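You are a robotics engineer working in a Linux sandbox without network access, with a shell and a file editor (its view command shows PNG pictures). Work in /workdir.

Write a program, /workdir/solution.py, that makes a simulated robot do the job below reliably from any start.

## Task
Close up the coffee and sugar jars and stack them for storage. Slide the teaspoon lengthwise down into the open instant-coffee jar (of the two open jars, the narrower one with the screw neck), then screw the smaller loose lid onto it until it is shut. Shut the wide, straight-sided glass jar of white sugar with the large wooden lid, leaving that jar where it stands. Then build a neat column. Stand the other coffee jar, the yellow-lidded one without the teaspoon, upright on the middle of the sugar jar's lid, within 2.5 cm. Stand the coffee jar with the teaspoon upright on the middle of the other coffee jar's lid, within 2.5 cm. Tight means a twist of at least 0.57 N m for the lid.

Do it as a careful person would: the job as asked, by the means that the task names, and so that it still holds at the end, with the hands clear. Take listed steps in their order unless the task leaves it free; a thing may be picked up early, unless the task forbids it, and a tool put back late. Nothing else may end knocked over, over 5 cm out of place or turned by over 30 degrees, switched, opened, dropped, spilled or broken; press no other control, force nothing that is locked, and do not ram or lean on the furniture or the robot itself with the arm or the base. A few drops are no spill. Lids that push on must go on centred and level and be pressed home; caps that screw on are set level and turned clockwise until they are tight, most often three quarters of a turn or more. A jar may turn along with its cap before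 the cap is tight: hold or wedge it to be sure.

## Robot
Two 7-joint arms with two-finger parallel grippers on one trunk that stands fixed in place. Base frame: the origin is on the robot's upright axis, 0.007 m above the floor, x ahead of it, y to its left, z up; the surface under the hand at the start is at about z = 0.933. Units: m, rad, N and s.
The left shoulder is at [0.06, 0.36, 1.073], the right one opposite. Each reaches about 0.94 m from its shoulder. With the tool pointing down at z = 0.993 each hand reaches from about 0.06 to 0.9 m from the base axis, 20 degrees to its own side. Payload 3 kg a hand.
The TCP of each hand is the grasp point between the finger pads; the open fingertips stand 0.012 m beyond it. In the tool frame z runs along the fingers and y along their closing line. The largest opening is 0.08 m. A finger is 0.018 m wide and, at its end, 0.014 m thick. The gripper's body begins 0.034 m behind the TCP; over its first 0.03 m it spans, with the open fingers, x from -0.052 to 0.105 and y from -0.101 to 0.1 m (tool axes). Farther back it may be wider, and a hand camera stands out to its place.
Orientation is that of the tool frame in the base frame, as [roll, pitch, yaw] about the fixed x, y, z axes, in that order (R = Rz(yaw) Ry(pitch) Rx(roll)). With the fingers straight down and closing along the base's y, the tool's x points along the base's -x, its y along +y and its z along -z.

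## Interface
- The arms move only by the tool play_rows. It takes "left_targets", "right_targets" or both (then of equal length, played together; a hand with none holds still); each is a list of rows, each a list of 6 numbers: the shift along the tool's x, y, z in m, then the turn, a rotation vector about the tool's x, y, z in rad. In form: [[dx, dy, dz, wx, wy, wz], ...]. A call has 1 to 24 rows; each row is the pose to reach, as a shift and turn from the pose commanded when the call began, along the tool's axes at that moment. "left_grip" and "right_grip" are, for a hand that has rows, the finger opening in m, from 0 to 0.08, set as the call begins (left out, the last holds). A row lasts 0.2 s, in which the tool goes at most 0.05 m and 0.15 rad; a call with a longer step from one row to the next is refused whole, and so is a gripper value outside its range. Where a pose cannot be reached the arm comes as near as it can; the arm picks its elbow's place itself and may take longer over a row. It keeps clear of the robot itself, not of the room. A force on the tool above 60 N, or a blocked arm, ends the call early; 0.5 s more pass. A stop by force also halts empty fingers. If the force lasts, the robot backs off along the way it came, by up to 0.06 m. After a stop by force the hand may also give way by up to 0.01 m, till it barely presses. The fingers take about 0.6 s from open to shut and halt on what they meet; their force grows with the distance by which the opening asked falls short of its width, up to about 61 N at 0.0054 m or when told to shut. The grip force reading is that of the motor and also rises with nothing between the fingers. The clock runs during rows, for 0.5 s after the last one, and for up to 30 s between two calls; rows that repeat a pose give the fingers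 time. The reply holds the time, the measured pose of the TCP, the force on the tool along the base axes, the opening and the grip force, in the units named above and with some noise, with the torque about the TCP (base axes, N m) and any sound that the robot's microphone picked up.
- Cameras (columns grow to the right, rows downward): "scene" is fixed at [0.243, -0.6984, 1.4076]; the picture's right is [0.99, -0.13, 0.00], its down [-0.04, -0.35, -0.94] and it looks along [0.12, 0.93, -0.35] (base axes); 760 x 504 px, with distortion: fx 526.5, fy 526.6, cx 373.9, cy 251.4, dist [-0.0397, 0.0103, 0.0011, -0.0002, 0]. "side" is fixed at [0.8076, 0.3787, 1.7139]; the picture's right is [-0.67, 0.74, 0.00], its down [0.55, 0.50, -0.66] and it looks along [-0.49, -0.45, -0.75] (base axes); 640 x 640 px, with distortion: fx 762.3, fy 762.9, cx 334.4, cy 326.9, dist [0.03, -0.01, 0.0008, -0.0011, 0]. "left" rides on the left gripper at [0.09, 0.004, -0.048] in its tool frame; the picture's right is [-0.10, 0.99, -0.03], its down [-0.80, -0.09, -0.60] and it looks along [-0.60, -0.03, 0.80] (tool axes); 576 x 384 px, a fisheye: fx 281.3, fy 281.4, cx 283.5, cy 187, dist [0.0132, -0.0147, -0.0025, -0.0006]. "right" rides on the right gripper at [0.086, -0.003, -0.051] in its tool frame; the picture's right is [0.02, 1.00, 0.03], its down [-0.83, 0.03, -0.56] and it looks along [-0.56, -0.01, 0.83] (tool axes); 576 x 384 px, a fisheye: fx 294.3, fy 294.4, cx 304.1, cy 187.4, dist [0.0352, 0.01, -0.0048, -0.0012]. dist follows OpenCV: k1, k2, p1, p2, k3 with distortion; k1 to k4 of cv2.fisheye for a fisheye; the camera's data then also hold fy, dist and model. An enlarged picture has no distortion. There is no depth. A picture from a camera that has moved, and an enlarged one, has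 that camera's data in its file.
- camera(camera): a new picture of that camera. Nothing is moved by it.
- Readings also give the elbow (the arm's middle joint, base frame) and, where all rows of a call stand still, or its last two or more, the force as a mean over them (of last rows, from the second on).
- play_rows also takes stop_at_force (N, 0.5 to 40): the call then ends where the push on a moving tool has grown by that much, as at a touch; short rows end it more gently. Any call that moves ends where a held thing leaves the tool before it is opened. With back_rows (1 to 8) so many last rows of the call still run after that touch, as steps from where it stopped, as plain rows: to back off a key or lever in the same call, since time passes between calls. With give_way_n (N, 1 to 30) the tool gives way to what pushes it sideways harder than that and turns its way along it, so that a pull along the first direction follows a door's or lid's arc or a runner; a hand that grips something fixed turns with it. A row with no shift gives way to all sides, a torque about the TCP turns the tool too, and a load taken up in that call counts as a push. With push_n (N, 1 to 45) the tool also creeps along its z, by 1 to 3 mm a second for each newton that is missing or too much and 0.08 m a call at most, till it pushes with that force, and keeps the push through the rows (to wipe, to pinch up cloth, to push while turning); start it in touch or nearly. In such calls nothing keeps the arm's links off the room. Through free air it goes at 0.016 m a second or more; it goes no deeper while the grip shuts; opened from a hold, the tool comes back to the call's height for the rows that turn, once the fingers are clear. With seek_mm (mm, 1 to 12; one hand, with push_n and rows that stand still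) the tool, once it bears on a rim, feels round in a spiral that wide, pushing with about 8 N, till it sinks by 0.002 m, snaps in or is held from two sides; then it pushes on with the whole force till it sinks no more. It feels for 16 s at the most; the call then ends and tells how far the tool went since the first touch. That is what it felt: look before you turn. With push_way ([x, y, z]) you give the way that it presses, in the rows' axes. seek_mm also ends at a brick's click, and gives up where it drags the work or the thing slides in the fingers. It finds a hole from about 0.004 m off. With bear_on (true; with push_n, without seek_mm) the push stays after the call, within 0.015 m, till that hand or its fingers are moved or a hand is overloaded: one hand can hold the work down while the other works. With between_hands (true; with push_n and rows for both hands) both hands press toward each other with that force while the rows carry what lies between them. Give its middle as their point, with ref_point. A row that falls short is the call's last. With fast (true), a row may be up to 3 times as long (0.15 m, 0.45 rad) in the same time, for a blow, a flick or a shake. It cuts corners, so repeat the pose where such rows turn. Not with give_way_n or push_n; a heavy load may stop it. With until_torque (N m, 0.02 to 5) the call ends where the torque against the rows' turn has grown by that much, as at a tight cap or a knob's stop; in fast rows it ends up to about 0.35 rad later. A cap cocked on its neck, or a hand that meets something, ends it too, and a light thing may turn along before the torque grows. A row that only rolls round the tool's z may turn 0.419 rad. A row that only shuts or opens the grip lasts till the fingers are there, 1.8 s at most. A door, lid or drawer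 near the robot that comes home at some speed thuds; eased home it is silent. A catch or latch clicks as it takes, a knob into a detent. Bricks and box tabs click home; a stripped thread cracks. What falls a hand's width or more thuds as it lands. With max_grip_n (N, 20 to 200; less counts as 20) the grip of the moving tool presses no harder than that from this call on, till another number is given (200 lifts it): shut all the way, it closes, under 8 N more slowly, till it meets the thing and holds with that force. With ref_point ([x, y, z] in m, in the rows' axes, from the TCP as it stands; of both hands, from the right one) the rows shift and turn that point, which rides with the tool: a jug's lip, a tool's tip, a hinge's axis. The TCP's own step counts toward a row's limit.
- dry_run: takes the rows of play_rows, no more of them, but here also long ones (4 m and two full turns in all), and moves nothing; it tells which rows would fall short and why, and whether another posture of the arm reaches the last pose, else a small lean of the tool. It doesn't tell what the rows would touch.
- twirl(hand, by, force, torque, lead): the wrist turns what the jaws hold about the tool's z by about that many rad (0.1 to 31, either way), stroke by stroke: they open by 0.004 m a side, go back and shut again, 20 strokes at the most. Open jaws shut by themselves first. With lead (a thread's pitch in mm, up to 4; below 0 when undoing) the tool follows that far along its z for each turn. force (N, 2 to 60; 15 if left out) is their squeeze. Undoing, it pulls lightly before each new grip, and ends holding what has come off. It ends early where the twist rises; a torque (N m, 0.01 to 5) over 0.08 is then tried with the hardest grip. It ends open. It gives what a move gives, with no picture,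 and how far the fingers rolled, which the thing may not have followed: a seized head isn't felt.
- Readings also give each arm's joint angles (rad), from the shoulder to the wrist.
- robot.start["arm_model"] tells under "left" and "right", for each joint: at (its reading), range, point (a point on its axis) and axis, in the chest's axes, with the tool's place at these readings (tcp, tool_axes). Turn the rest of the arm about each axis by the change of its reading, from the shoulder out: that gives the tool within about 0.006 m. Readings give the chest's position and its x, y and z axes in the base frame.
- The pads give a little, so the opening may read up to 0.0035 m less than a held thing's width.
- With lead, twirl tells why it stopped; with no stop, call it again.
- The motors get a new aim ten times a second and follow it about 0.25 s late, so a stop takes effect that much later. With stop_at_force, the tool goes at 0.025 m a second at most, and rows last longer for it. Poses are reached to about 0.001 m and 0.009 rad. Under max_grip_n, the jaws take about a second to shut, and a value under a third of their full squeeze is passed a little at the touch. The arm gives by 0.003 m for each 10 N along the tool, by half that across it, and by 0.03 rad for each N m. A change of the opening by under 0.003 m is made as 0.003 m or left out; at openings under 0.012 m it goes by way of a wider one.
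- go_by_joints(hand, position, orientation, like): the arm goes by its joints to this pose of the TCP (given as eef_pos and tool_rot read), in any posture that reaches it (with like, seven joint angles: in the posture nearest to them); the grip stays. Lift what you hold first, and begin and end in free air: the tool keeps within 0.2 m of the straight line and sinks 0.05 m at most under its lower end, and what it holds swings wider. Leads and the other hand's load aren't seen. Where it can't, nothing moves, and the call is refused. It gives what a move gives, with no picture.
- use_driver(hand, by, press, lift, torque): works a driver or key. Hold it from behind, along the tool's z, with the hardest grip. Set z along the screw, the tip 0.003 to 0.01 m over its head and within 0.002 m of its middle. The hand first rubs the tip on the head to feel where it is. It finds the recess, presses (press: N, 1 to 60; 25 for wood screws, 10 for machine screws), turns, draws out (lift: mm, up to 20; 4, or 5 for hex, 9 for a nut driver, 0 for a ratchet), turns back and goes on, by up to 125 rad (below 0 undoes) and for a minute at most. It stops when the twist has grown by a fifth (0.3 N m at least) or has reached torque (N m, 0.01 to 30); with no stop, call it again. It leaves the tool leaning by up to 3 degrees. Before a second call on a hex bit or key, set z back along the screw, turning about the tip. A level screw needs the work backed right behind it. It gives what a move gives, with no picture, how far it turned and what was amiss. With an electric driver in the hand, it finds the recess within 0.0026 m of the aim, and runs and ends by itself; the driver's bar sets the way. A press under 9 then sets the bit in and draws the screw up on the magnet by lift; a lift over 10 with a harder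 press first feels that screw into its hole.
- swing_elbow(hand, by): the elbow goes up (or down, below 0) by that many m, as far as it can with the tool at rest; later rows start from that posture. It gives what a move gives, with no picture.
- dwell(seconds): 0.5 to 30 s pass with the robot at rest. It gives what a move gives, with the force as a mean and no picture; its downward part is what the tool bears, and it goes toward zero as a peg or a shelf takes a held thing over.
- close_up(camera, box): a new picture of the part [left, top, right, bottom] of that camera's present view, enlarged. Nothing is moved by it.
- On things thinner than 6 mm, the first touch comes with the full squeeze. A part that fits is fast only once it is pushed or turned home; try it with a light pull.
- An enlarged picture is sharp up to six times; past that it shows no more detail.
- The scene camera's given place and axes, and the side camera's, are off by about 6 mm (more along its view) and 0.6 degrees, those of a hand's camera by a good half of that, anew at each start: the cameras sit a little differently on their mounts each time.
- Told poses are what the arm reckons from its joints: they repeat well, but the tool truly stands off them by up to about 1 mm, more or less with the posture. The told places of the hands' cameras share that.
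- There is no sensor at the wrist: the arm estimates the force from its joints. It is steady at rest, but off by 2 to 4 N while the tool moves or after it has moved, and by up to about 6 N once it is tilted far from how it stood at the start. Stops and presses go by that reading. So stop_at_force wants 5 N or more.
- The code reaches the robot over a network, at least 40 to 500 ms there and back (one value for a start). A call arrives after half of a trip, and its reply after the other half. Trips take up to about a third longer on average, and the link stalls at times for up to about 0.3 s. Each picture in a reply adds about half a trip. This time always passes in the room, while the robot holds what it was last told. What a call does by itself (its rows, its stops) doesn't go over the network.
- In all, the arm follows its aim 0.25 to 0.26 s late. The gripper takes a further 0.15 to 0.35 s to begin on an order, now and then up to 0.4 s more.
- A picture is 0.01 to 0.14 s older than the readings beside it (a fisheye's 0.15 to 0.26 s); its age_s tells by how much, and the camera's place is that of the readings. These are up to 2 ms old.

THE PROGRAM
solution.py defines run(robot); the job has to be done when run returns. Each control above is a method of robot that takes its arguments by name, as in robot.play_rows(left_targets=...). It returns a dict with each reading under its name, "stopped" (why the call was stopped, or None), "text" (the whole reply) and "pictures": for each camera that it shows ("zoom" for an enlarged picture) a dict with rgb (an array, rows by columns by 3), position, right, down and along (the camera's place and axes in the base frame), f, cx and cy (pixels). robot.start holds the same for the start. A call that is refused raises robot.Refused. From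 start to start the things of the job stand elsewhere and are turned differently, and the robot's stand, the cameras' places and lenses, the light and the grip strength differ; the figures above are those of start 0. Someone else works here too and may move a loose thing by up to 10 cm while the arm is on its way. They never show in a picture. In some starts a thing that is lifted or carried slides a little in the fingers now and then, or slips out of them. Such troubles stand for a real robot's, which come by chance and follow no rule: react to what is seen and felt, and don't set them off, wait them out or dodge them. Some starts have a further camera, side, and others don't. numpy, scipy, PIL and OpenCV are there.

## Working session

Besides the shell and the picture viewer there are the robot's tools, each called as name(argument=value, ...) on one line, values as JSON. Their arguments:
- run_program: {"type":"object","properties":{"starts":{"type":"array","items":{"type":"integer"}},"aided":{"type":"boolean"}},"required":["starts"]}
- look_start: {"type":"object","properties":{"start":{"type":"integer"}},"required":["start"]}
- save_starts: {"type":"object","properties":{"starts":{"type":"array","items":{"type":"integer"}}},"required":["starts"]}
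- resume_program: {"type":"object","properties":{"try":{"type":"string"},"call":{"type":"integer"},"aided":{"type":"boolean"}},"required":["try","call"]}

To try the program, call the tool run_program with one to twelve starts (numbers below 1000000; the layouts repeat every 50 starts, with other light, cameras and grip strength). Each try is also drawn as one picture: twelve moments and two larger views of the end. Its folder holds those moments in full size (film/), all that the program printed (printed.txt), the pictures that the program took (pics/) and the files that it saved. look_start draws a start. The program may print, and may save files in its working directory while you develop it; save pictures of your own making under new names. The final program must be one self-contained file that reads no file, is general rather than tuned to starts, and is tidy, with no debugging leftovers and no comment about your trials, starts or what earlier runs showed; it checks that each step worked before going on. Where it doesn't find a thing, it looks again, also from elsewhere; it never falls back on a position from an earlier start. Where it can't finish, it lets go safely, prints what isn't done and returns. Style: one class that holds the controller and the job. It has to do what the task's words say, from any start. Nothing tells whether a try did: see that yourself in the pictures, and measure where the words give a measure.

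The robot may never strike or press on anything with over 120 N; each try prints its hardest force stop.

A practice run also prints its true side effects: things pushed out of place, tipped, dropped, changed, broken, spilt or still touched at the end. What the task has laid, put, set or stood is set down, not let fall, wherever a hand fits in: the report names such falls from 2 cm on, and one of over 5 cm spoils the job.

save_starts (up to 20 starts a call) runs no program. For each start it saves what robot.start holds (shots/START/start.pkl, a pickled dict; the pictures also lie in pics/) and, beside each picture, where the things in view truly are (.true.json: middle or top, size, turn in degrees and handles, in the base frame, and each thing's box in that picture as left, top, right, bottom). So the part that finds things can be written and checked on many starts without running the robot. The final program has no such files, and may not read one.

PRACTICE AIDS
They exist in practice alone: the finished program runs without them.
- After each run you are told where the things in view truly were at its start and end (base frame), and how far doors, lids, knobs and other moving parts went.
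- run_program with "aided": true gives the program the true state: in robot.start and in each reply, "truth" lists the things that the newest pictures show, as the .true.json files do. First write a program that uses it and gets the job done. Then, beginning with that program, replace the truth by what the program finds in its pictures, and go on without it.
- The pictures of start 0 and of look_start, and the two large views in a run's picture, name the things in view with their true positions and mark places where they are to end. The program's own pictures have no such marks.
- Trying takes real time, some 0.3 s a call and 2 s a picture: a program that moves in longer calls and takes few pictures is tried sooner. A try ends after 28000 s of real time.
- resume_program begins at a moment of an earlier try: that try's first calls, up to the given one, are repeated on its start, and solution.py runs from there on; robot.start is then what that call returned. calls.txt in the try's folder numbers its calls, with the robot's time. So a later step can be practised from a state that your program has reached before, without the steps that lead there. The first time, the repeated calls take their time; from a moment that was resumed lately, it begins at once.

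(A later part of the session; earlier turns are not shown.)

```bash
cd /workdir && cat src/a_head.py src/d_motion.py
```

```text
"""Put the teaspoon into the open coffee jar, close both open jars and stack the three jars.

A tool pose is (x, y, z, heading, tilt). The closing line of the fingers is always level;
heading is the compass direction of the hand's camera side, and a positive tilt leans the
fingers that way (camera side up).
"""
import contextlib
import itertools
import re
from functools import partial

import cv2
import numpy as np
from scipy.spatial.transform import Rotation

HANDS = ("left", "right")
OTHER = {"left": "right", "right": "left"}
SIDE = {"left": 1.0, "right": -1.0}
OPEN = 0.08
TIP_AHEAD, TIP_HALF_WIDTH = 0.012, 0.009
TABLE_GUESS = 0.94
CLEAR = 0.23  # least height over the table at which an empty hand moves about
WRIST_BEHIND, WRIST_ASIDE, EASY_REACH = 0.207, 0.088, 0.69
SHOULDER_LIMIT = 1.25
HOPELESS = 100.0  # cost of a move that cannot be made

# Nominal (radius, height) of the round things: the open coffee jar, its loose cap, the full
# coffee jar, the sugar jar and its wooden lid.
SIZES = {"jar": (0.04, 0.163), "cap": (0.0328, 0.026), "full": (0.04, 0.166),
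         "sugar": (0.05, 0.164), "wood": (0.05, 0.025)}
NAMES = {"wood": "wooden lid", "cap": "screw cap", "full": "full coffee jar", "sugar": "sugar jar",
         "jar": "open coffee jar", "spoon": "teaspoon"}
# Where each estimated quantity begins in the covariance: camera mounts, table height, things.
SLOT = {"left": 0, "right": 6, "table": 12, **{name: 13 + 3 * i for i, name in enumerate(NAMES)}}
# The part of each that shows a clear outline: radius, lower and upper height.
OUTLINES = {"jar": (0.0295, 0.162, 0.162), "cap": (0.0327, 0.0, 0.025), "full": (0.0327, 0.14, 0.165),
            "sugar": (0.05, 0.163, 0.163), "wood": (0.05, 0.011, 0.0235)}
# The teaspoon from the handle's end to the bowl's tip: place along it, half width, height when lying.
SPOON = np.array([(-70, 1.5, 2), (-66, 4.7, 2), (-15, 3.2, 7), (20, 2.1, 9), (23.5, 3, 9), (27, 8, 9), (33, 12, 10),
                  (44, 14.3, 11), (54, 13, 12), (63, 9.3, 13), (70, 3, 14)]) / 1000
SPOON_LENGTH = 0.14
FACE_DOWN_RISE = 0.013  # how much higher the handle ends where the spoon lies face down
# The same for a shut coffee jar on its side, from its foot to the top of its cap.
FALLEN = np.array([(-70, 40, 43), (-45, 40, 43), (-15, 37, 43), (20, 40, 43), (50, 31, 42), (57, 32.7, 42),
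                   (83, 32.7, 42), (83, 26, 59), (83, 14, 69), (83, 1, 72)]) / 1000
PROFILES = {"spoon": SPOON, "fallen": FALLEN}
# Least scores of a thing's likeness in the survey, and of its outline.
LIKE_ENOUGH = {"wood": 0.1, "cap": 0.2, "full": 0.2, "sugar": 0.15, "jar": 0.025, "spoon": 0.15, "fallen": 0.15}
PLAIN_ENOUGH = {"wood": 0.35, "cap": 0.4, "full": 0.42, "sugar": 0.23, "jar": 0.33, "spoon": 0.2, "fallen": 0.2}
SHIFT_PRICES = {"wood": 4, "full": 6, "jar": 10, "fallen": HOPELESS}  # what moving a thing aside has to save
LOADS = {"spoon": 0.11, "jar": 0.12, "full": 0.12}  # extra height that a held thing needs
CAP_WIDTHS = (0.061, 0.072)  # what the fingers read on a cap; the bare neck is narrower
CAP_HOLD = 0.012  # depth of the TCP under a cap's top: held higher up, a cap can catch on a pad
WAIST = 0.067  # height of a coffee jar's narrowest part over its foot
LAST_STRETCH = 0.025  # the part of the way down that a held thing goes by feel
PITCH, STROKE = 0.004, 3.8
TIGHT, TIGHT_ENOUGH = 0.9, 0.72  # the twist aimed at, and the one that will do where the pads slip
LID_GAP, LID_SQUEEZE = 0.05, 0.008
FIRM_PUSH, MOST_PUSH = 25, 50

MAP_STEP = 0.003
SPECK = 0.07  # smaller marks on the table are stains or glare
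MAP = np.dstack(np.meshgrid(np.arange(0.1, 1.0, MAP_STEP), np.arange(-0.6, 0.6, MAP_STEP), indexing="ij"))
TABLE_MIDDLE = (np.abs(MAP - [0.62, 0.05]) < [0.2, 0.4]).all(-1)
AROUND = MAP_STEP * (np.arange(-32, 33)[:, None] + 1j * np.arange(-32, 33))  # offsets on the map, as x + iy
# Where the survey looks down from: x, y and the heading that is preferred there.
VIEWPOINTS = ((0.38, 0.22, np.pi), (0.52, 0.26, np.pi / 2), (0.62, 0.08, np.pi / 2),
              (0.62, -0.1, -np.pi / 2), (0.52, -0.3, -np.pi / 2), (0.38, -0.18, np.pi))

HEADINGS, FINE_HEADINGS = (np.radians(np.arange(0, 360, step)) for step in (30, 12))
SPOTS = np.array(list(itertools.product(np.arange(0.24, 0.78, 0.02), np.arange(-0.4, 0.42, 0.02))))
MEETING_PLACES = np.array([(0.45, 0.0), (0.42, 0.12), (0.42, -0.12), (0.54, 0.04), (0.68, 0.02)])
PARKING_PLACES = ((0.36, 0.50), (0.30, 0.62), (0.42, 0.66), (0.22, 0.72), (0.06, 0.74), (0.52, 0.52), (0.4, 0.38))
LID_TILTS = np.radians([(-18, -18), (-28, -28), (-10, -28), (-28, -10), (45, 45), (45, -28), (-28, 45)])
# Grips on the spoon: turn of the camera side from the bowl, tilt and price.
SPOON_GRIPS = ((0, 0, 0), (0, -0.26, 0.1), (0, -0.5, 0.6), (0, 0.26, 0.8),
               (np.pi, 0.3, 1.0), (np.pi, 0.52, 0.5), (np.pi, 0.76, 1.0))
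# Grips on a fallen jar's cap: turn of the camera side from the cap's top, and tilt.
RAISING_GRIPS = np.radians([(0, -15), (0, -28), (180, 45), (180, 58)])

# The hand and wrist as balls (x, y, z, radius) in the tool frame.
HAND_BALLS = np.array(
    [(0, y, -0.056, 0.025) for y in np.linspace(-0.081, 0.081, 7)]
    + [(0, y, -0.083, 0.031) for y in np.linspace(-0.074, 0.074, 5)]
    + [(-0.040, 0, -0.063, 0.023), (0.092, 0, -0.065, 0.022), (0.050, 0, -0.085, 0.014),
       (0, 0.07, -0.118, 0.030), (0, -0.07, -0.118, 0.030), (0, 0, -0.13, 0.048),
       (0, 0, -0.17, 0.048), (0, 0, -0.21, 0.052), (0, 0, -0.25, 0.046)])
MAST = (0.0, 0.0, 0.09, 2.0)
FINGERS, WRIST, LINKS = 4, 21, 25  # where fingers, hand and wrist end among an arm's balls


class Trouble(Exception):
    """A step did not work out."""


class Blocked(Trouble):
    """The arms have no clear way to do a move."""


def wrap(angle):
    return (angle + np.pi) % (2 * np.pi) - np.pi


def compass(angle):
    return np.stack([np.cos(angle), np.sin(angle)], -1)


def axes_of(pose):
    """Tool axes (as matrix columns) of one pose or many."""
    pose = np.asarray(pose, float)
    c, s = np.cos(pose[..., 3]), np.sin(pose[..., 3])
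    ct, st = np.cos(pose[..., 4]), np.sin(pose[..., 4])
    return np.stack([np.stack([ct * c, ct * s, st], -1), np.stack([s, -c, 0 * c], -1),
                     np.stack([st * c, st * s, -ct], -1)], -1)


def roll_pitch_yaw(axes):
    """Fixed-axis angles of a frame, sound also where its x axis is upright."""
    yaw = np.arctan2(axes[1, 0], axes[0, 0])
    rest = Rotation.from_euler("z", -yaw).as_matrix() @ axes
    return [float(np.arctan2(-rest[1, 2], rest[1, 1])), float(np.arctan2(-rest[2, 0], rest[0, 0])), float(yaw)]


def pose_at(point, heading, tilt, in_tool=(0, 0, 0)):
    """The pose that brings the tool-frame point in_tool to the given point."""
    pose = np.array([*point, heading, tilt], float)
    pose[:3] -= axes_of(pose) @ np.asarray(in_tool, float)
    return pose


def at_height(pose, z):
    return np.array([pose[0], pose[1], z, pose[3], pose[4]])


def raised(pose, dz):
    return at_height(pose, pose[2] + dz)


def stage(paths, key):
    return {hand: path[key] for hand, path in paths.items()}


def alike(pose, other):
    change = np.subtract(pose, other)
    return np.linalg.norm(change[:3]) < 0.04 and np.linalg.norm(wrap(change[3:])) < 0.6


def sideways(pose):
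    return abs(pose[4]) > 1.5


def backed(pose, distance):
    """The pose drawn back along its own fingers."""
    return pose_at(pose[:3], pose[3], pose[4], (0, 0, distance))


class Job:
    """The controller and the job."""

    def __init__(self, robot):
        self.robot = robot
        self.now = dict(robot.start)
        chest = np.array(self.now["chest position"])
        self.arms = {hand: arm_from(self.now["arm_model"][hand], chest) for hand in HANDS}
        self.fixed_cameras = np.array([picture["position"] for name, picture
                                       in self.now["pictures"].items() if name not in HANDS])
        self.aim = {hand: np.array([0, 0, 0, np.pi, 0]) for hand in HANDS}
        self.aim_axes = {}
        for hand in HANDS:
            self.take_measured_aim(hand)
        self.lenses = {hand: self.lens_of(hand) for hand in HANDS}
        self.mount = {hand: np.zeros(6) for hand in HANDS}  # corrections of the hand cameras: shift and turn
        self.table = TABLE_GUESS
        self.things = {}  # the middle of each thing's foot
        self.doubt = np.diag(np.r_[np.repeat([0.003, 0.007] * 2, 3), 0.02, np.zeros(3 * len(NAMES))] ** 2)
        self.looks = {name: name for name in NAMES}  # what each thing looks like by now
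        self.not_at = []  # things and the places where they were sought in vain
        self.room = self.to_clutter = np.ones(MAP.shape[:2], np.float32)
        self.yaws = dict.fromkeys(NAMES, 0.0)
        self.held = {}
        self.rests = {}  # the postures in which the arms were parked
        self.parked = set()
        self.last_begun = {}
        self.shunned = []  # hands and the poses from which they have failed
        self.spoon_offered = False
        self.lid_caught = False

    # ------------------------------------------------------------ readings and moves

    def call(self, control, **arguments):
        """Use a control, keep its readings and listen for the wooden lid's catch."""
        reply = getattr(self.robot, control)(**arguments)
        self.now.update(reply)
        for sound in re.findall(r"\b(snap|pop)\b", "".join(re.findall("heard:.*", reply["text"]))):
            self.lid_caught = sound == "snap"
        return reply

    def reading(self, hand, name):
        return np.array(self.now[f"{hand}_{name}"], float)

    def tool_axes(self, hand):
        return Rotation.from_euler("xyz", self.reading(hand, "tool_rot")).as_matrix()

    def measured(self, hand):
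        axes, heading = self.tool_axes(hand), self.aim[hand][3]
        heading += wrap(np.arctan2(axes[0, 1], -axes[1, 1]) - heading)
        return np.r_[self.reading(hand, "eef_pos"), heading, np.arctan2(axes[2, 0], -axes[2, 2])]

    def take_measured_aim(self, hand):
        self.aim[hand], self.aim_axes[hand] = self.measured(hand), self.tool_axes(hand)

    def take_aim(self, hand, pose):
        self.aim[hand], self.aim_axes[hand] = np.array(pose, float), axes_of(pose)

    def move(self, goals, speed=0.15, gap=None, **options):
        """Move one hand or both on straight lines. Returns why the move was stopped, if it was."""
        lines = {hand: (self.aim[hand], np.asarray(goal) - self.aim[hand]) for hand, goal in goals.items()}
        askew = {hand: Rotation.from_matrix(axes_of(self.aim[hand]).T @ self.aim_axes[hand]).as_rotvec()
                 for hand in goals}
        length = max(max(np.linalg.norm(change[:3]), 0.28 * (np.linalg.norm(change[3:]) + np.linalg.norm(askew[hand])))
                     for hand, (_, change) in lines.items())
        count = int(length / (0.2 * speed)) + 1
        steps = np.r_[0.3, 0.7, np.ones(count - 2), 0.7, 0.3] if count > 2 else np.ones(count)
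        self.parked -= set(goals)
        for shares in np.array_split(np.cumsum(steps) / steps.sum(), -(-len(steps) // 21)):
            arguments = dict(options)
            for hand, (origin, change) in lines.items():
                poses, axes = origin + shares[:, None] * change, self.aim_axes[hand]
                rest = Rotation.from_rotvec((1 - shares[:, None] / shares[-1]) * askew.pop(hand, np.zeros(3)))
                turns = (Rotation.from_matrix(axes.T @ axes_of(poses)) * rest).as_rotvec()
                arguments[f"{hand}_targets"] = np.c_[(poses[:, :3] - self.aim[hand][:3]) @ axes, turns].tolist()
                if gap is not None:
                    arguments[f"{hand}_grip"] = float(gap)
            reply = self.call("play_rows", **arguments)
            stopped = reply["stopped"] or ("out of reach" if "out of reach" in reply["text"] else None)
            for hand, (origin, change) in lines.items():
                if not stopped:
                    self.take_aim(hand, origin + shares[-1] * change)
                elif "row's line" in stopped:
                    way = change * [1, 1, 1, 0.01, 0.01]
                    share = (self.measured(hand) - origin) @ way / max(change @ way, 1e-12)
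                    self.take_aim(hand, origin + share * change)
                else:
                    self.take_measured_aim(hand)
            if stopped:
                return stopped
        return None

    def go(self, goals, speed=0.15, gap=None, **options):
        """A move that is expected to arrive."""
        stopped = self.move(goals, speed, gap, **options)
        if stopped:
            raise Trouble(f"a move ended early ({stopped})")

    def creep(self, goals):
        """A slow move through what should be free air."""
        self.go(goals, 0.025, stop_at_force=9)

    def feel(self, hand):
        """The force and the torque on a hand at rest, as six numbers."""
        self.call("dwell", seconds=0.6)
        return np.r_[self.reading(hand, "contact_force"), self.reading(hand, "torque")]

    def grip(self, hand, gap, force=200):
        """Set the finger opening and return the one that results."""
        self.call("play_rows", max_grip_n=force,
                  **{f"{hand}_targets": [[0.0] * 6], f"{hand}_grip": float(min(gap, OPEN))})
        return float(self.reading(hand, "finger_gap"))

    def fly(self, hand, pose, posture):
        """Go to a pose in the given posture, by hops short enough to stay on the checked way."""
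        self.parked.discard(hand)
        for longest in (1.5, 0.7, 0.3):
            start = self.reading(hand, "joint angles")
            _, (lift,) = self.flights(hand, posture[None], self.reading(OTHER[hand], "joint angles"))
            hops = int(np.abs((posture - start) * [1.5, 1.5, 1, 1, 1, 1, 0.5]).max() / longest) + 1
            way = on_the_way(start, posture, lift, np.linspace(0, 1, max(hops, 4 * (lift > 0)) + 1)[1:, None])
            points, axes = (np.array(part) for part in forward(self.arms[hand], way)[:2])
            points[-1], axes[-1] = pose[:3], axes_of(pose)
            try:
                for q, point, tool in zip(way, points, axes):
                    stopped = self.call("go_by_joints", hand=hand, position=point.tolist(), like=q.tolist(),
                                        orientation=roll_pitch_yaw(tool))["stopped"]
                    self.take_measured_aim(hand)
                    if stopped:
                        raise Trouble(f"the {hand} arm was stopped ({stopped})")
            except self.robot.Refused:
                continue
            self.take_aim(hand, pose)
            return
        self.shunned.append((hand, pose))
        raise Blocked(f"the {hand} arm found no way to its pose")

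    # ------------------------------------------------------------ planning

    def posts(self, skip=()):
        """The known things as upright cylinders (x, y, radius, top)."""
        posts = []
        for name in SIZES.keys() & self.things.keys() - {*skip, *self.held.values()}:
            (radius, height), place = SIZES[name], self.things[name]
            if self.looks[name] == "fallen":
                posts += [(*(place[:2] + along * compass(self.yaws[name])), radius, place[2] + 2 * radius)
                          for along in (-0.05, 0, 0.05)]
            else:
                posts.append((*place[:2], radius, place[2] + height))
        return posts

    def posture_cost(self, hand, q, gap, skip, beside, flying=False):
        """The cost of postures. The hand itself may come near the things in skip.

        beside is the other arm's posture, or None. In flight the arm wants more room, but may be stretched.
        """
        arm = self.arms[hand]
        load, comfortable, most_strain = (LOADS.get(self.held.get(hand), 0), 0.07, 9) if flying else (0, 0.04, np.inf)
        centres, radii = arm_balls(arm, q, gap)
        x, y, z = arm["points"][0]
        body = [(x, y, 0.09, z + 0.09), (x, -y, 0.13, z + 0.07), MAST]
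        clearances = [
            post_clearance(centres[:, :FINGERS] - [0, 0, load], radii[:FINGERS], self.posts(skip)),
            post_clearance(centres[:, FINGERS:WRIST], radii[FINGERS:WRIST], self.posts(skip)),
            post_clearance(centres[:, WRIST:], radii[WRIST:], self.posts()),
            post_clearance(centres[:, :LINKS], radii[:LINKS], body),
            (centres[:, LINKS:, 2] - radii[LINKS:]).min(1) - self.table,
            ball_clearance(centres, radii, self.fixed_cameras[None], 0.07)]
        if beside is not None:
            others, _ = arm_balls(self.arms[OTHER[hand]], beside[None], gap)
            clearances.append(ball_clearance(centres, radii, others[:, FINGERS:], radii[FINGERS:]))
        low_over_clutter = (ramp(on_map(self.to_clutter, centres) - radii, 0.025, 0.005)
                            * ramp(centres[..., 2] - radii - self.table, 0.12, 0))
        return (np.minimum(strain(arm, q), most_strain) + crowding(np.min(clearances, axis=0), comfortable)
                + 9 * low_over_clutter.max(1))

    def flights(self, hand, postures, beside):
        """The cost of going to each posture, and how far the shoulder had best lift on the way."""
        now = self.reading(hand, "joint angles")
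        best, lifts = np.full(len(postures), np.inf), np.zeros(len(postures))
        for lift in (0.0, 0.25, 0.5):
            dear = np.flatnonzero(best > 6 * lift)
            cost = 2 * lift + 0.5 * np.max([
                self.posture_cost(hand, on_the_way(now, postures[dear], lift, share), OPEN, (), beside, flying=True)
                for share in np.linspace(0.1, 1, 10)], axis=0)
            lifts[dear[cost < best[dear]]] = lift
            best[dear] = np.minimum(best[dear], cost)
        return best, lifts

    def rate(self, hand, paths, gap, skip, beside, from_here):
        """The cost of each path of key poses, and the postures at those poses."""
        arm, count = self.arms[hand], len(paths)
        now = self.reading(hand, "joint angles")
        if from_here:
            q, cost = np.tile(now, (count, 1)), np.zeros(count)
        else:
            paths, swivels = np.tile(paths, (3, 1, 1)), np.repeat([0, -0.7, 0.7], count)
            q, miss = first_posture(arm, paths[:, 0], swivels)
            cost = HOPELESS * ((miss > 0.002) | (strain(arm, q) > HOPELESS))
        postures = [q]
        for start, end in zip(paths.transpose(1, 0, 2), paths.transpose(1, 0, 2)[1:]):
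            steps = int(np.abs((end - start) / [0.03, 0.03, 0.04, 0.25, 0.2]).max()) + 1
            q = q.copy()
            for share in np.linspace(0, 1, steps + 1)[1:]:
                live = cost < HOPELESS
                q[live], miss = inverse(arm, q[live], (start + share * (end - start))[live], 2)
                cost[live] = np.maximum(cost[live], self.posture_cost(hand, q[live], gap, skip, beside)
                                        + HOPELESS * (miss > 0.002))
            postures.append(q)
        if not from_here:
            live = cost < HOPELESS
            cost[live] += self.flights(hand, postures[0][live], beside)[0]
            cost += 0.25 * np.linalg.norm((postures[0] - now) * [1, 1, 1, 1, 1, 1, 0.4], axis=1)
        cost = cost.reshape(-1, count)
        return cost.min(0), np.stack(postures, 1)[cost.argmin(0) * count + np.arange(count)]

    def aloft(self, hand, pose):
        """A pose over the given one that is clear of the jars and within easy reach."""
        lowest = self.table + CLEAR + LOADS.get(self.held.get(hand), 0.0)
        high = at_height(pose, max(pose[2], lowest + 0.07))
        fingers = axes_of(pose)[:, 2]
        for _ in range(25):
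            wrist = high[:3] - WRIST_BEHIND * fingers - self.arms[hand]["points"][0]
            along = wrist @ fingers
            stretch = np.hypot(along, np.linalg.norm(wrist - along * fingers) - WRIST_ASIDE)
            if stretch < EASY_REACH or high[2] < pose[2] + 0.01:
                break
            high[:3] -= 0.01 * (np.array([0, 0, 1]) if high[2] > lowest else wrist * [1, 1, 0] / np.hypot(*wrist[:2]))
        return high

    def weigh(self, options, gap=OPEN, skip=(), from_here=()):
        """The costs of options, each a pair of {hand: key poses} and a price of its own.

        Also returns the postures to begin them in. The hands in from_here stand at their first
        pose already; the others come from aloft and go back there.
        """
        costs = np.array([price for _, price in options], float)
        for hand, pose in self.shunned:
            costs += [3 * (hand in paths and alike(paths[hand][0], pose)) for paths, _ in options]
        postures = [{} for _ in options]
        alone = len(options[0][0]) == 1
        for hand, other in OTHER.items():
            users = [i for i, (paths, _) in enumerate(options) if hand in paths and costs[i] < HOPELESS / 2]
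            if users:
                paths = [options[i][0][hand] for i in users]
                if not from_here:
                    paths = [[self.aloft(hand, path[0]), *path, self.aloft(hand, path[-1])] for path in paths]
                beside = self.reading(other, "joint angles") if other in self.held else self.rests.get(other)
                cost, q = self.rate(hand, np.array(paths, float), gap, skip, beside if alone else None,
                                    hand in from_here)
                costs[users] += cost
                for i, posture in zip(users, q):
                    postures[i][hand] = posture
        for i in np.flatnonzero((costs < HOPELESS / 2) & (not alone)):
            (left, radii), (right, _) = (arm_balls(self.arms[hand], postures[i][hand], gap) for hand in HANDS)
            costs[i] += crowding(ball_clearance(left[:, FINGERS:], radii[FINGERS:],
                                                right[:, FINGERS:], radii[FINGERS:]).min(), 0.03)
        return costs, postures

    def plan(self, options, purpose, gap=OPEN, skip=(), from_here=()):
        """The paths of the cheapest option, and the postures to begin them in."""
        costs, postures = self.weigh(options, gap, skip, from_here)
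        best = int(costs.argmin())
        self.note(purpose, costs)
        if costs[best] >= HOPELESS / 2:
            raise Blocked(f"no clear way to {purpose}")
        return ({hand: np.array(path, float) for hand, path in options[best][0].items()},
                {hand: q[0] for hand, q in postures[best].items()})

    def begin(self, options, purpose, gap=None, skip=(), spare_tries=2):
        """Plan a move, clear an idle arm away and go to the first poses. Returns the paths."""
        self.rise()
        paths, postures = self.plan(options, purpose, gap or OPEN, skip)
        order = sorted(paths, key=lambda hand: (hand not in self.held, -SIDE[hand] * paths[hand][0, 1]))
        paths = {hand: paths[hand] for hand in order}
        self.park(OTHER[order[0]])
        self.last_begun = stage(paths, 0)
        for hand, path in paths.items():
            try:
                self.fly(hand, self.aloft(hand, path[0]), postures[hand])
            except Blocked:
                if not spare_tries:
                    raise
                self.shunned.append((hand, path[0]))
                return self.begin(options, purpose, gap, skip, spare_tries - 1)
            if gap and hand not in self.held:
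                self.grip(hand, gap)
        if any(self.aim[hand][2] > path[0][2] for hand, path in paths.items()):
            self.go(stage(paths, 0), 0.09)
        return paths

    def rise(self):
        """Bring hands that are down among the things aloft, and away from the column."""
        goals = {hand: self.aloft(hand, self.aim[hand]) for hand in HANDS}
        goals = {hand: goal for hand, goal in goals.items() if goal[2] > self.aim[hand][2] + 0.03}
        if goals:
            self.go(goals)
        for hand, (x, y, _, top) in itertools.product(HANDS, self.posts()):
            here = self.aim[hand]
            if top > self.table + CLEAR and np.linalg.norm(here[:2] - [x, y]) < 0.17:
                ends = [np.r_[[x, y] + 0.22 * compass(way), here[2:]] for way in HEADINGS]
                options = [({hand: [here, end]}, 10 * np.linalg.norm(end[:2] - [0.25, SIDE[hand] * 0.5]))
                           for end in ends]
                self.go(stage(self.plan(options, "leave the column", from_here=(hand,))[0], 1), 0.12)

    def park(self, hand):
        """Take an empty hand out to its own side, well away from where the column grows."""
        if hand in self.parked or hand in self.held:
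            return
        options = []
        for (rank, (x, y)), lower in itertools.product(enumerate(PARKING_PLACES), (0, 0.11)):
            pose = np.array([x, SIDE[hand] * y, self.table + 0.45 - lower, np.pi + SIDE[hand] * 0.5, 0])
            near = sum(max(0, 0.36 - np.linalg.norm(pose[:2] - place[:2])) for place in self.things.values())
            options.append(({hand: [pose]}, 0.3 * rank + 30 * (near + lower)))
        paths, postures = self.plan(options, "park an arm")
        self.fly(hand, paths[hand][0], postures[hand])
        self.rests[hand] = postures[hand]
        self.parked.add(hand)
```

```bash
cd /workdir && cat src/f_job.py | head -330
```

```text
    # ------------------------------------------------------------ taking and setting down

    def reach_for(self, name, grasps, gap=OPEN, make_room=True, measured=False):
        """Bring one hand or both close over a thing and see that it is still there.

        grasps gives the options, whose paths begin with a hovering and a gripping pose. Where the view
        from there is poor, a place that has been measured alike three times will do.
        """
        doubted = []
        for turn in range(7):
            if turn or not measured:
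                self.locate(name)
            if self.looks[name] == "fallen":
                self.stand_up(name)
                continue
            if make_room and turn < 4 and self.make_room(name, grasps, gap, ("jar", "full", "wood")):
                continue
            paths = self.begin(grasps(), f"reach the {NAMES[name]}", gap, (name,))
            doubted = [place for place in doubted if np.linalg.norm(place - self.things[name]) < 0.004]
            if self.still_there(next(iter(paths)), name) or len(doubted) == 2:
                return paths
            doubted.append(self.things[name])
        raise Trouble(f"the {NAMES[name]} does not stay where it was seen")

    def make_room(self, name, grasps, gap, movable):
        """If a thing is hard to get at, shift one of the movable things. Tells whether it did."""
        self.rise()
        _, shifts = self.best_shifts([other for other in movable if self.on_table(other)],
                                     lambda: self.weigh(grasps(), gap, (name,))[0].min(), HOPELESS / 2)
        for other, spot in shifts[:1]:
            self.drag_lid(spot) if other == "wood" else self.carry(other, spot, make_room=False)
        return bool(shifts)

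    def best_shifts(self, movable, cost_of, limit):
        """The least cost, up to a limit, of shifting the movable things in turn and going on; and those shifts."""
        if not movable:
            return min(cost_of(), limit), []
        name, was = movable[0], self.things[movable[0]]
        best, shifts = self.best_shifts(movable[1:], cost_of, limit)
        for spot in self.free_spots(name)[:10 if name == "wood" else 2]:
            price = SHIFT_PRICES[self.looks[name]] + 6 * np.linalg.norm(spot - was)
            if price + 1 < best:
                options = self.lid_strokes(spot) if name == "wood" else self.jar_grasps(name, spot)
                price += 0.5 * self.weigh(options, OPEN, (name,))[0].min()
            if price + 1 < best:
                self.things[name] = spot
                cost, later = self.best_shifts(movable[1:], cost_of, best - price)
                self.things[name] = was
                if price + cost < best - 0.01:
                    best, shifts = price + cost, [(name, spot), *later]
        return best, shifts

    def free_spots(self, name):
        """Bare places on the table for a thing: the roomiest and handiest first."""
        here, slides = self.things[name][:2], name == "wood"
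        others = np.array([place[:2] for other, place in self.things.items() if other != name])
        way = here + np.linspace(0.3 if slides else 1, 1, 8)[:, None, None] * (SPOTS - here)
        apart = np.linalg.norm(way[:, :, None] - others, axis=3)
        price = (3 * (ramp(apart[-1], 0.24 if slides else 0.4, 0) ** 2).sum(1)
                 + ramp(on_map(self.room, SPOTS), 0.1, -0.1)
                 + np.linalg.norm(SPOTS - [0.45, 0.05], axis=1) + 0.5 * np.linalg.norm(SPOTS - here, axis=1))
        free = (apart.min((0, 2)) > 0.11) & (on_map(self.room, way).min(0) > (0.045 if slides else 0.07))
        spots = []
        for spot in SPOTS[free][price[free].argsort()]:
            if all(np.linalg.norm(spot - other[:2]) > 0.05 for other in [here, *spots]):
                spots.append(np.r_[spot, self.table])
        return spots

    def touch_down(self, hand, height, margin=0.012):
        """Lower the hand until it meets something at about that height; returns how far above."""
        if self.aim[hand][2] > height + margin:
            self.go({hand: at_height(self.aim[hand], height + margin)}, 0.06)
        stopped = self.move({hand: at_height(self.aim[hand], height - 0.012)}, 0.008, stop_at_force=6)
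        if not stopped or "row's line" not in stopped:
            raise Trouble(stopped or f"nothing was felt under the {hand} hand")
        return self.measured(hand)[2] - height

    def seize(self, hand, name, least, most, force=200):
        """Shut the fingers on a thing that has to be between least and most wide."""
        before = self.reading(hand, "finger_gap")
        if not least < self.grip(hand, 0, force) < most:
            self.grip(hand, before)
            raise Trouble(f"the fingers missed the {NAMES[name]}")
        self.held[hand] = name

    def lift(self, hand, height):
        """Gently raise what a hand has seized. If the opening shows that it has slid, set it back."""
        start, width = self.aim[hand], self.reading(hand, "finger_gap")
        settling = 0.004 if sideways(start) else 0.0006
        for up in np.linspace(0, height, int(height / 0.05) + 2)[1:]:
            self.go({hand: raised(start, up)}, 0.04)
            if not -settling < self.reading(hand, "finger_gap") - width < 0.003:
                self.touch_down(hand, start[2], 0.08)
                self.release(hand)
                raise Trouble(f"the {hand} hand has lost its firm hold")

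    def release(self, hand, gap=OPEN):
        """Loosen the fingers and then, unless gap is None, open them."""
        here = self.aim[hand]
        by_waist = self.held.pop(hand) != "spoon" and sideways(here)
        if not by_waist:
            self.grip(hand, self.reading(hand, "finger_gap") + 0.005)
        if gap:
            self.grip(hand, gap)
        if by_waist:  # a pad may cling to the glass and drag the jar along, so rock it loose
            for back, rock in itertools.product((0.002, 0.008), (0.13, 0)):
                self.go({hand: backed(here, back) - [0, 0, 0, 0, rock]}, 0.04)

    def jar_grasps(self, name, foot):
        """Ways to take a jar, best by its waist, and bring its foot over the given point."""
        start, top, options = self.things[name], SIZES[self.looks[name]][1] - CAP_HOLD - 0.008, []
        rise = max(foot[2] + 0.035 - start[2], 0.21 * self.on_table(name))
        holds = [(WAIST, np.pi / 2, 0.07, 0)] + [(top, tilt, 0, 6 + tilt) for tilt in np.radians([0, 25, 50, 80])]
        for hand, heading, swing, (height, tilt, run_in, price) in itertools.product(
                HANDS, HEADINGS, (0, -0.7, 0.7, -1.4, 1.4), holds):
            grasp, near = (pose_at(point + [0, 0, height], turn, tilt, (0, 0, 0.002 + 0.002 * tilt))
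                           for point, turn in ((start, heading), (foot + [0, 0, LAST_STRETCH], heading + swing)))
            before, lifted = backed(grasp, run_in), raised(grasp, rise)
            path = [at_height(before, start[2] + top + 0.07), before, grasp, lifted, at_height(near, lifted[2]),
                    near, backed(near, 0.07)]
            options.append(({hand: path}, price + 0.2 * abs(swing)))
        return options

    def carry(self, name, foot, make_room=True):
        """Take a coffee jar and stand it with its foot on the given point."""
        (hand, path), = self.reach_for(name, lambda: self.jar_grasps(name, foot), OPEN, make_room).items()
        _, before, grasp, lifted, over, near, _ = path
        self.creep({hand: before})
        self.creep({hand: grasp})
        self.seize(hand, name, 0.054, 0.077)
        self.lift(hand, lifted[2] - grasp[2])
        self.go({hand: over}, 0.12)
        self.set_down(hand, near, foot)

    def set_down(self, hand, near, foot):
        """Lower a held thing by the last stretch until it stands at foot, and draw the hand back."""
        self.place(self.held[hand], foot)
        self.touch_down(hand, near[2] - LAST_STRETCH, LAST_STRETCH)
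        self.release(hand)
        self.go({hand: backed(self.aim[hand], 0.07)}, 0.04)

    def stand_up(self, name):
        """Take a fallen jar by its cap and raise it, with the edge of its foot just over the table."""
        def raisings():
            (radius, height), yaw, options = SIZES[name], self.yaws[name], []
            angles = np.linspace(0, np.pi / 2, 5)
            caps = self.things[name] + np.c_[np.outer((height / 2 - CAP_HOLD) * np.cos(angles), compass(yaw)),
                                             (radius - 0.002) * np.cos(angles) + (height - 0.004) * np.sin(angles)]
            for hand, (turn, tilt) in itertools.product(HANDS, RAISING_GRIPS):
                arc = [pose_at(cap, yaw + turn, tilt + np.cos(turn) * angle, (0, 0, 0.003))
                       for cap, angle in zip(caps, angles)]
                options.append(({hand: [raised(arc[0], 0.08), *arc, raised(backed(arc[-1], 0.06), 0.03)]}, 0))
            return options

        if self.make_room(name, raisings, OPEN, list({"full", "jar"} - {name})):
            return
        (hand, (_, grasp, *arc, away)), = self.begin(raisings(), f"raise the {NAMES[name]}", OPEN, (name,)).items()
        self.creep({hand: grasp})
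        self.seize(hand, name, 0.054, 0.072)
        for pose in arc:
            self.go({hand: pose}, 0.06)
        self.touch_down(hand, arc[-1][2] - 0.008)
        self.release(hand)
        self.looks[name] = "full"
        self.place(name, self.things[name])
        self.go({hand: away}, 0.06)

    def hold_of(self, hand):
        """Where the TCP is over the foot of the thing in that hand."""
        name, by_waist = self.held[hand], sideways(self.aim[hand])
        return np.array([0, 0, 0.014 if name == "spoon" else WAIST if by_waist else SIZES[name][1] - CAP_HOLD])

    def put_down(self, hand):
        """Set what a hand holds on the table: where there is most room, or where it came from."""
        name, here, hold, options = self.held[hand], self.aim[hand], self.hold_of(hand) + [0, 0, LAST_STRETCH], []
        spots = self.free_spots(name)[:3] + [np.r_[self.things[name][:2], self.table]] * self.on_table(name)
        for (rank, spot), swing in itertools.product(enumerate(spots), np.arange(-3, 3.1, 0.25)):
            near = pose_at(spot + hold, here[3] + swing, 0.76 if name == "spoon" else here[4])
            over = raised(near, 0.17)
            options.append(({hand: [here, at_height(here, max(here[2], over[2])), over, near, backed(near, 0.07)]},
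                            0.5 * rank + 0.1 * abs(swing)))
        _, up, over, near, _ = self.plan(options, f"put the {NAMES[name]} down", from_here=(hand,))[0][hand]
        self.go({hand: up}, 0.1)
        self.go({hand: over})
        self.set_down(hand, near, near[:3] - hold)

    def meeting_places(self):
        """Places for the hands to meet, each with a price that is low over bare table."""
        return zip(MEETING_PLACES, 2 * ramp(on_map(self.room, MEETING_PLACES), 0.1, 0))

    # ------------------------------------------------------------ the teaspoon

    def spoon_insertions(self, hand):
        """Ways to lower the hanging spoon into the jar."""
        x, y, rim = self.top_of("jar")
        return [({hand: [[x, y, rim + height, heading, 0] for height in (SPOON_LENGTH + 0.015, -0.011, 0.05)]}, 0)
                for heading in HEADINGS]

    def spoon_grasps(self):
        """Grips across the stem that leave the end of the handle free for the other hand."""
        options = []
        for hand in HANDS:
            later = self.weigh(self.spoon_insertions(OTHER[hand]), 0.02, ("jar",))[0].min()
            for along, (turn, tilt, price) in itertools.product((-0.02, -0.012, -0.004), SPOON_GRIPS):
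                point = [*(self.things["spoon"][:2] + along * compass(self.yaws["spoon"])), self.table]
                grasp = pose_at(point, self.yaws["spoon"] + turn, tilt, (-np.sign(tilt) * TIP_HALF_WIDTH, 0, TIP_AHEAD))
                options.append(({hand: [raised(grasp, 0.06), grasp, raised(grasp, 0.06)]},
                                later + price + 60 * (along + 0.02)))
        return options

    def pick_spoon(self):
        """Take the spoon off the table. Returns the hand, and the handle's end and way in its frame."""
        (hand, (hover, grasp, _)), = self.reach_for("spoon", self.spoon_grasps, 0.035).items()
        felt = self.touch_down(hand, grasp[2])
        self.go({hand: raised(self.aim[hand], 0.001)}, 0.02)
        self.seize(hand, "spoon", 0.003, 0.016, 40)
        self.correct({"table": np.eye(1)}, np.array([felt]), 0.0006 ** 2)
        way = np.r_[compass(self.yaws["spoon"]), 0]
        end = np.r_[self.things["spoon"][:2], self.table + 0.003] - SPOON_LENGTH / 2 * way
        end, way = (end - self.measured(hand)[:3]) @ self.tool_axes(hand), way @ self.tool_axes(hand)
        self.go({hand: hover}, 0.06)
        return hand, end, way

    def hand_over(self, giver, end, way):
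        """Let the other hand take the end of the handle, in line with its fingers."""
        taker, facing, options = OTHER[giver], np.sign(way[0]), []
        for ((x, y), price), heading, slant in itertools.product(self.meeting_places(), HEADINGS, np.radians([25, 50])):
            point = [x, y, self.table + 0.38]
            offer = pose_at(point, heading + np.pi * (facing < 0), facing * slant - np.arctan2(way[0], way[2]),
                            end + 0.009 * way)
            rise = np.r_[FACE_DOWN_RISE * axes_of(offer) @ np.cross([0, facing, 0], way), 0, 0]
            for take in (pose_at(point, heading, slant), pose_at(point, heading + np.pi, -slant)):
                options.append(({giver: [offer, offer, offer, backed(offer, 0.1)],
                                 taker: [backed(take, 0.14), take, take + rise, take]}, price))
        paths = self.begin(options, "hand the teaspoon over", 0.035)
        self.go({taker: paths[taker][1]}, 0.08)
        try:
            self.seize(taker, "spoon", 0.004, 0.016, 40)
        except Trouble:
            self.go({taker: paths[taker][2]}, 0.04)
            self.seize(taker, "spoon", 0.004, 0.016, 40)
        self.release(giver, 0.035)
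        self.go({giver: paths[giver][3]})
        return taker

    def insert_spoon(self):
        """Lower the spoon, bowl first, until it hangs just over the jar's floor, and let go."""
        hand = self.hand_over(*self.pick_spoon())
        self.spoon_offered = True
        insertions = partial(self.spoon_insertions, hand)
        _, inside, out = self.reach_for("jar", insertions, 0.02, make_room=False, measured=True)[hand]
        self.move({hand: inside}, 0.025, stop_at_force=6)
        if self.aim[hand][2] > inside[2] + 0.03:
            raise Trouble("the teaspoon met something on its way into the jar")
        self.release(hand, None)
        self.go({hand: out}, 0.04)

    def stow_spoon(self):
        """Bring the spoon into the jar and see that it is there."""
        if not (self.spoon_offered and self.spoon_in_jar()):
            self.insert_spoon()
            if not self.spoon_in_jar():
                self.locate("jar")
                raise Trouble("the teaspoon does not show in the jar")
        del self.things["spoon"], self.looks["spoon"]

    # ------------------------------------------------------------ the screw cap

    def screwings(self, hands, stroke=STROKE):
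        """Ways to come down on the jar's neck and turn by that stroke."""
        x, y, top = self.top_of("jar")
        keys = ((0.13, 0), (-CAP_HOLD, 0), (-CAP_HOLD, stroke), (0.19, stroke))
        return [({hand: [[x, y, top + height, heading - turn, 0] for height, turn in keys]}, 0)
                for hand, heading in itertools.product(hands, FINE_HEADINGS)]

    def cap_grasps(self):
        """Ways to take the cap, by a hand that can screw it on afterwards."""
        options = []
        for hand in HANDS:
            later = self.weigh(self.screwings([hand]), OPEN, ("jar",))[0].min()
            for heading in FINE_HEADINGS:
                grasp = pose_at(self.top_of("cap") - [0, 0, CAP_HOLD], heading, 0)
                options.append(({hand: [raised(grasp, 0.07), grasp, raised(grasp, 0.07)]}, later))
        return options

    def seat_cap(self, hand, seat):
        """Lower the cap over the neck. Where it lands on the rim, the torque tells which way it is off."""
        for _ in range(14):
            if self.touch_down(hand, seat[2], 0.03) < 0.008:
                return
            on_rim = self.aim[hand]
            light = self.feel(hand)
            self.go({hand: raised(on_rim, -0.005)}, 0.02)
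            twist = (self.feel(hand) - light)[3:]
            self.go({hand: raised(on_rim, 0.002)}, 0.02)
            self.go({hand: on_rim + [*(0.0008 * compass(np.arctan2(twist[0], -twist[1]))), 0.002, 0, 0]})
        raise Trouble("the cap did not drop over the neck")

    def set_cap(self):
        """Set the cap level on the neck. From then on the two count as one thing."""
        (hand, (_, grasp, _)), = self.reach_for("cap", self.cap_grasps).items()
        self.creep({hand: grasp})
        self.seize(hand, "cap", *CAP_WIDTHS)
        self.lift(hand, 0.07)
        path = self.reach_for("jar", partial(self.screwings, [hand]), make_room=False)[hand]
        self.seat_cap(hand, raised(path[1], 0.006))
        self.held[hand] = "jar"
        self.looks["jar"] = "full"
        del self.things["cap"], self.looks["cap"]

    def hand_on_cap(self, stroke):
        """The hand that holds the cap on its jar. If none does, one takes it with room for that stroke."""
        if not self.held:
            (hand, path), = self.reach_for("jar", partial(self.screwings, HANDS, stroke)).items()
            self.go({hand: raised(path[1], 0.05)}, 0.08)
            self.creep({hand: raised(path[1], -0.003)})
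            self.seize(hand, "jar", *CAP_WIDTHS)
        return next(iter(self.held))

    def screw_cap(self):
        """Screw the cap down until it sinks no more and the jar turns along with it."""
        hand, drop = self.hand_on_cap(STROKE), PITCH * STROKE / (2 * np.pi)
        start = at_height(self.aim[hand], self.table + SIZES["jar"][1] - CAP_HOLD + 0.001)
        for stroke in range(4):
            if stroke:
                self.release(hand)
                self.go({hand: start}, 0.2)
                self.seize(hand, "jar", *CAP_WIDTHS)
            self.go({hand: raised(self.aim[hand], -0.0035)}, 0.02)
            before = self.measured(hand)[2]
```

```bash
cd /workdir && tail -n +331 src/f_job.py; cat src/g_run.py
```

```text
            self.go({hand: self.aim[hand] - [0, 0, drop, STROKE, 0]})
            self.go({hand: at_height(self.aim[hand], self.measured(hand)[2])}, 0.02)
            print("sunk", before - self.aim[hand][2])
            if stroke and before - self.aim[hand][2] < 0.8 * drop:
                return
        raise Trouble("the cap does not run down its thread")

    def tighten_cap(self):
        """Lift the jar by its cap, take its waist with the other hand and twist the cap tight."""
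        hand, options = self.hand_on_cap(0), []
        self.lift(hand, 0.195)
        helper, here, turns = OTHER[hand], self.aim[hand], np.arange(-2.1, 4, 0.3)
        for ((x, y), price), back, side in itertools.product(self.meeting_places(), turns, (0, np.pi)):
            top = np.array([x, y, self.table + 0.40, here[3] + back, 0])
            waist = pose_at(top[:3] - [0, 0, SIZES["full"][1] - CAP_HOLD - WAIST], top[3] + side, -np.pi / 2,
                            (0, 0, 0.007))
            options.append(({hand: [here, top, top - [0, 0, 0, 1.2, 0]],
                             helper: [backed(waist, 0.14), waist, waist]}, price))
        paths, postures = self.plan(options, "hold the jar with both hands", from_here=(hand,))
        self.go({hand: paths[hand][1]})
        away, waist, _ = paths[helper]
        self.fly(helper, away, postures[helper])
        self.go({helper: waist}, 0.06, OPEN)
        self.seize(helper, "jar", 0.066, 0.079)
        self.twist(hand)
        self.release(helper)
        self.go({helper: away}, 0.08)
        self.park(helper)
        self.put_down(hand)

    def twist(self, hand):
        """Turn the cap against the other hand until both feel that it is tight."""
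        def torque():
            return (self.feel(hand)[5] - self.reading(OTHER[hand], "torque")[2]) / 2

        def turn(angle, **options):
            return self.move({hand: self.aim[hand] - [0, 0, PITCH * angle / (2 * np.pi), angle, 0]}, 0.03, **options)

        start = self.aim[hand]
        for _ in range(6):
            slack, felt = torque(), [0.0] * 3
            turn(0.8, until_torque=0.35)
            while felt[-1] < TIGHT and start[3] - self.aim[hand][3] < 1.1 and len(felt) < 60:
                turn(0.01 + 0.03 * (TIGHT - felt[-1]))
                felt.append(torque() - slack)
                print("torque", felt[-1])
            if felt[-1] >= TIGHT or sorted(felt)[-3] > TIGHT_ENOUGH:
                return
            self.grip(hand, OPEN)
            self.go({hand: start})
            self.grip(hand, 0)
        raise Trouble("the cap did not become tight")

    # ------------------------------------------------------------ the wooden lid

    def lid_strokes(self, spot):
        """Ways to slide the wooden lid to a spot."""
        keys = [(self.things["wood"], 0.06), (self.things["wood"], 0), (spot, 0), (spot, 0.06)]
        return [({hand: [pose_at(place + [0, 0, SIZES["wood"][1] + up], heading, 0, (-aside, 0, TIP_AHEAD))
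                         for place, up in keys]}, 30 * aside)
                for hand, heading, aside in itertools.product(HANDS, FINE_HEADINGS, (0, 0.02))]

    def drag_lid(self, spot):
        """Slide the wooden lid over the table under two fingertips."""
        paths = self.reach_for("wood", partial(self.lid_strokes, spot), LID_GAP, make_room=False)
        (hand, (_, on, there, away)), = paths.items()
        level = on[2] + self.touch_down(hand, on[2]) - 0.004
        self.go({hand: at_height(on, level)}, 0.02)
        self.go({hand: at_height(there, level)}, 0.05)
        self.go({hand: away}, 0.06)
        self.place("wood", spot)

    def lid_grasps(self):
        """Ways to carry the lid, which is too wide for one hand, between the fingertips of both."""
        edge, over = self.top_of("wood") - [0, 0, 0.007], self.top_of("sugar") + [0, 0, 0.05]
        reach = np.sqrt(SIZES["wood"][0] ** 2 - (LID_GAP / 2) ** 2)
        keys = [(edge + [0, 0, 0.07], 0, 0.012), (edge, 0, 0.012), (edge, 0, -LID_SQUEEZE),
                (np.r_[edge[:2], over[2]], 0, -LID_SQUEEZE), (over, 1, -LID_SQUEEZE), (over, 1, 0.03)]
        options = []
        for bearing, tilts, swing in itertools.product(np.radians(np.arange(-190, 11, 10)), LID_TILTS, (0, -0.6, 0.6)):
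            paths = {hand: [] for hand in HANDS}
            for (point, arrived, out), (hand, tilt) in itertools.product(keys, zip(HANDS, tilts)):
                inward = bearing + np.pi * (hand == "right") + swing * arrived
                tips = point - (reach + out) * np.r_[compass(inward), 0]
                paths[hand].append(pose_at(tips, inward + np.pi * (tilt < 0), tilt,
                                           (np.sign(tilt) * TIP_HALF_WIDTH, 0, TIP_AHEAD)))
            options.append((paths, abs(swing) + (tilts[0] != tilts[1])))
        return options

    def lay_lid(self):
        """Carry the wooden lid onto the sugar jar, feeling the squeeze all the way."""
        self.locate("sugar")
        paths = self.reach_for("wood", self.lid_grasps, LID_GAP)

        def hold(key, up, speed):
            self.go({hand: raised(pose, up) for hand, pose in stage(paths, key).items()}, speed)
            left, right = (self.reading(hand, "contact_force")[:2] for hand in HANDS)
            return np.linalg.norm(left - right) / 2

        self.creep(stage(paths, 1))
        for key, up, speed in ((2, 0, 0.02), (2, 0.02, 0.04), (3, 0, 0.1), (4, 0, 0.1), (4, -0.02, 0.05)):
            if hold(key, up, speed) < 7:
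                raise Trouble("the wooden lid is not between the hands")
        hold(4, -0.038, 0.015)
        hold(5, -0.038, 0.03)
        self.place("wood", self.top_of("sugar") - [0, 0, 0.009])
        hold(5, 0, 0.1)

    def press_lid(self):
        """Feel whether the lid lies level, and if so press it home. Otherwise returns its high side."""
        top = self.top_of("wood") + [0, 0, TIP_AHEAD]
        ways = compass(np.radians([60, 180, 300]))
        points = np.vstack([top + 0.033 * np.c_[ways, np.zeros(3)], top])
        options = [({hand: [pose_at(point + [0, 0, 0.02], heading, 0) for point in points]}, 0)
                   for hand, heading in itertools.product(HANDS, HEADINGS)]
        (hand, path), = self.begin(options, "press the lid home", 0.004, ("sugar", "wood")).items()
        heights = []
        for hover in path:
            self.go({hand: at_height(self.aim[hand], hover[2])})
            self.go({hand: hover})
            heights.append(self.touch_down(hand, top[2], 0.02))
        print("heights", np.array(heights))
        level = self.lid_caught or np.ptp(heights) < 0.0025 and max(heights) < 0.006
        if level:
            self.push_down(hand)
        self.go({hand: raised(path[-1], 0.02)}, 0.05)
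        return None if level else np.arctan2(*(heights[:3] @ ways)[::-1])

    def push_down(self, hand):
        """Press harder and harder, until the lid has snapped in under a firm push or the most is reached."""
        unloaded = self.feel(hand)[2]
        for _ in range(12):
            push = self.feel(hand)[2] - unloaded
            if push > (FIRM_PUSH if self.lid_caught else MOST_PUSH):
                return
            self.go({hand: raised(self.aim[hand], -min(0.008, (MOST_PUSH + 3 - push) / 3500))}, 0.012)
        raise Trouble("the wooden lid could not be pressed home")

    def nudge_lid(self, side):
        """Push the lid from that side until it is flush with the jar's wall."""
        gap, rim = 0.06, self.top_of("sugar")
        flush = np.sqrt(SIZES["wood"][0] ** 2 - (gap / 2) ** 2) + TIP_HALF_WIDTH - 0.0015
        keys = ((0.025, 0.06), (0.025, 0.01), (0, 0.01), (0.015, 0.01), (0.015, 0.06))
        options = [({hand: [pose_at(rim + [*((flush + out) * compass(side + off)), up], side + off + turn, 0)
                            for out, up in keys]}, 10 * abs(off))
                   for hand, off, turn in itertools.product(HANDS, (0, -0.3, 0.3), (0, np.pi))]
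        (hand, path), = self.begin(options, "centre the wooden lid", gap, ("sugar", "wood")).items()
        for pose, speed in zip(path[1:], (0.05, 0.01, 0.03, 0.1)):
            self.go({hand: pose}, speed)

    def shut_sugar(self):
        """Lay the lid on the jar, centre it where need be and press it home."""
        if self.on_table("wood"):
            self.lay_lid()
        for _ in range(5):
            high_side = self.press_lid()
            if high_side is None:
                return
            self.nudge_lid(high_side)
        raise Trouble("the wooden lid does not lie level")

    # ------------------------------------------------------------ the column

    def stack(self, name, base):
        """Stand a jar on the middle of another thing and measure how well it stands."""
        for _ in range(3):
            if not self.on_table(name):
                self.locate(name)
                if np.linalg.norm(self.things[name] - self.top_of(base)) < 0.012:
                    return
            if self.on_table(name):
                self.locate(base)
            if self.on_table("wood"):
                self.shut_sugar()
            if self.on_table(base):
                self.stack(base, "wood")
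            self.carry(name, self.top_of(base))
        raise Trouble(f"the {NAMES[name]} does not stand on the middle of the {NAMES[base]}")

    # ------------------------------------------------------------ the whole job

    def take_stock(self):
        """Find all things, and make sure of the two glass jars before a hand goes down among them."""
        self.survey()
        self.locate("sugar")
        self.locate("jar")

    def recover(self):
        """After a mishap: draw the empty hands clear and set down what is still held."""
        self.call("dwell", seconds=2)
        for hand, name in list(self.held.items()):
            if self.reading(hand, "finger_gap") < (0.0012 if name == "spoon" else 0.05):
                del self.held[hand]
                self.place(name, self.things[name])
            elif np.linalg.norm(self.aim[hand][:3] - self.hold_of(hand) - self.things[name]) < 0.012:
                self.release(hand)
        if len(self.held) == 2:
            self.release(list(self.held)[1])
        for hand in set(HANDS) - set(self.held) - self.parked:
            pose = self.aim[hand]
            if self.held or any(np.hypot(*(pose[:2] - [x, y])) < 0.06 and pose[2] < top + 0.06
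                                for x, y, _, top in self.posts()):
                self.move({hand: backed(pose, 0.08)}, 0.06)
            elif pose[2] < self.table + CLEAR:
                self.move({hand: raised(pose, 0.06)}, 0.06)
        for hand in list(self.held):
            self.move({hand: raised(self.aim[hand], 0.03)}, 0.05)
            self.park(OTHER[hand])
            self.rise()
            self.put_down(hand)

    def run(self):
        """Do the steps in their order; one that fails is begun again a few times."""
        steps = [("finding the things", self.take_stock),
                 ("putting the teaspoon into the coffee jar", self.stow_spoon),
                 ("setting the cap on that jar", self.set_cap),
                 ("screwing the cap down", self.screw_cap),
                 ("tightening the cap", self.tighten_cap),
                 ("shutting the sugar jar", self.shut_sugar),
                 ("standing the full coffee jar on the sugar jar", lambda: self.stack("full", "wood")),
                 ("standing the jar with the teaspoon on top", lambda: self.stack("jar", "full"))]
        failures = 0
        while steps and failures < 5:
            try:
                steps[0][1]()
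                steps, failures = steps[1:], 0
            except (Trouble, self.robot.Refused) as trouble:
                say(f"Trouble {self.n} while {steps[0][0]}: {trouble}")
                failures += 1
                self.shunned += self.last_begun.items()
                with contextlib.suppress(Trouble, self.robot.Refused):
                    self.recover()
        with contextlib.suppress(Trouble, self.robot.Refused):
            self.rise()
            for hand in HANDS:
                self.park(hand)
        say("Not done: " + "; ".join(what for what, _ in steps) if steps else "The job is done.")


def run(robot):
    Job(robot).run()
```

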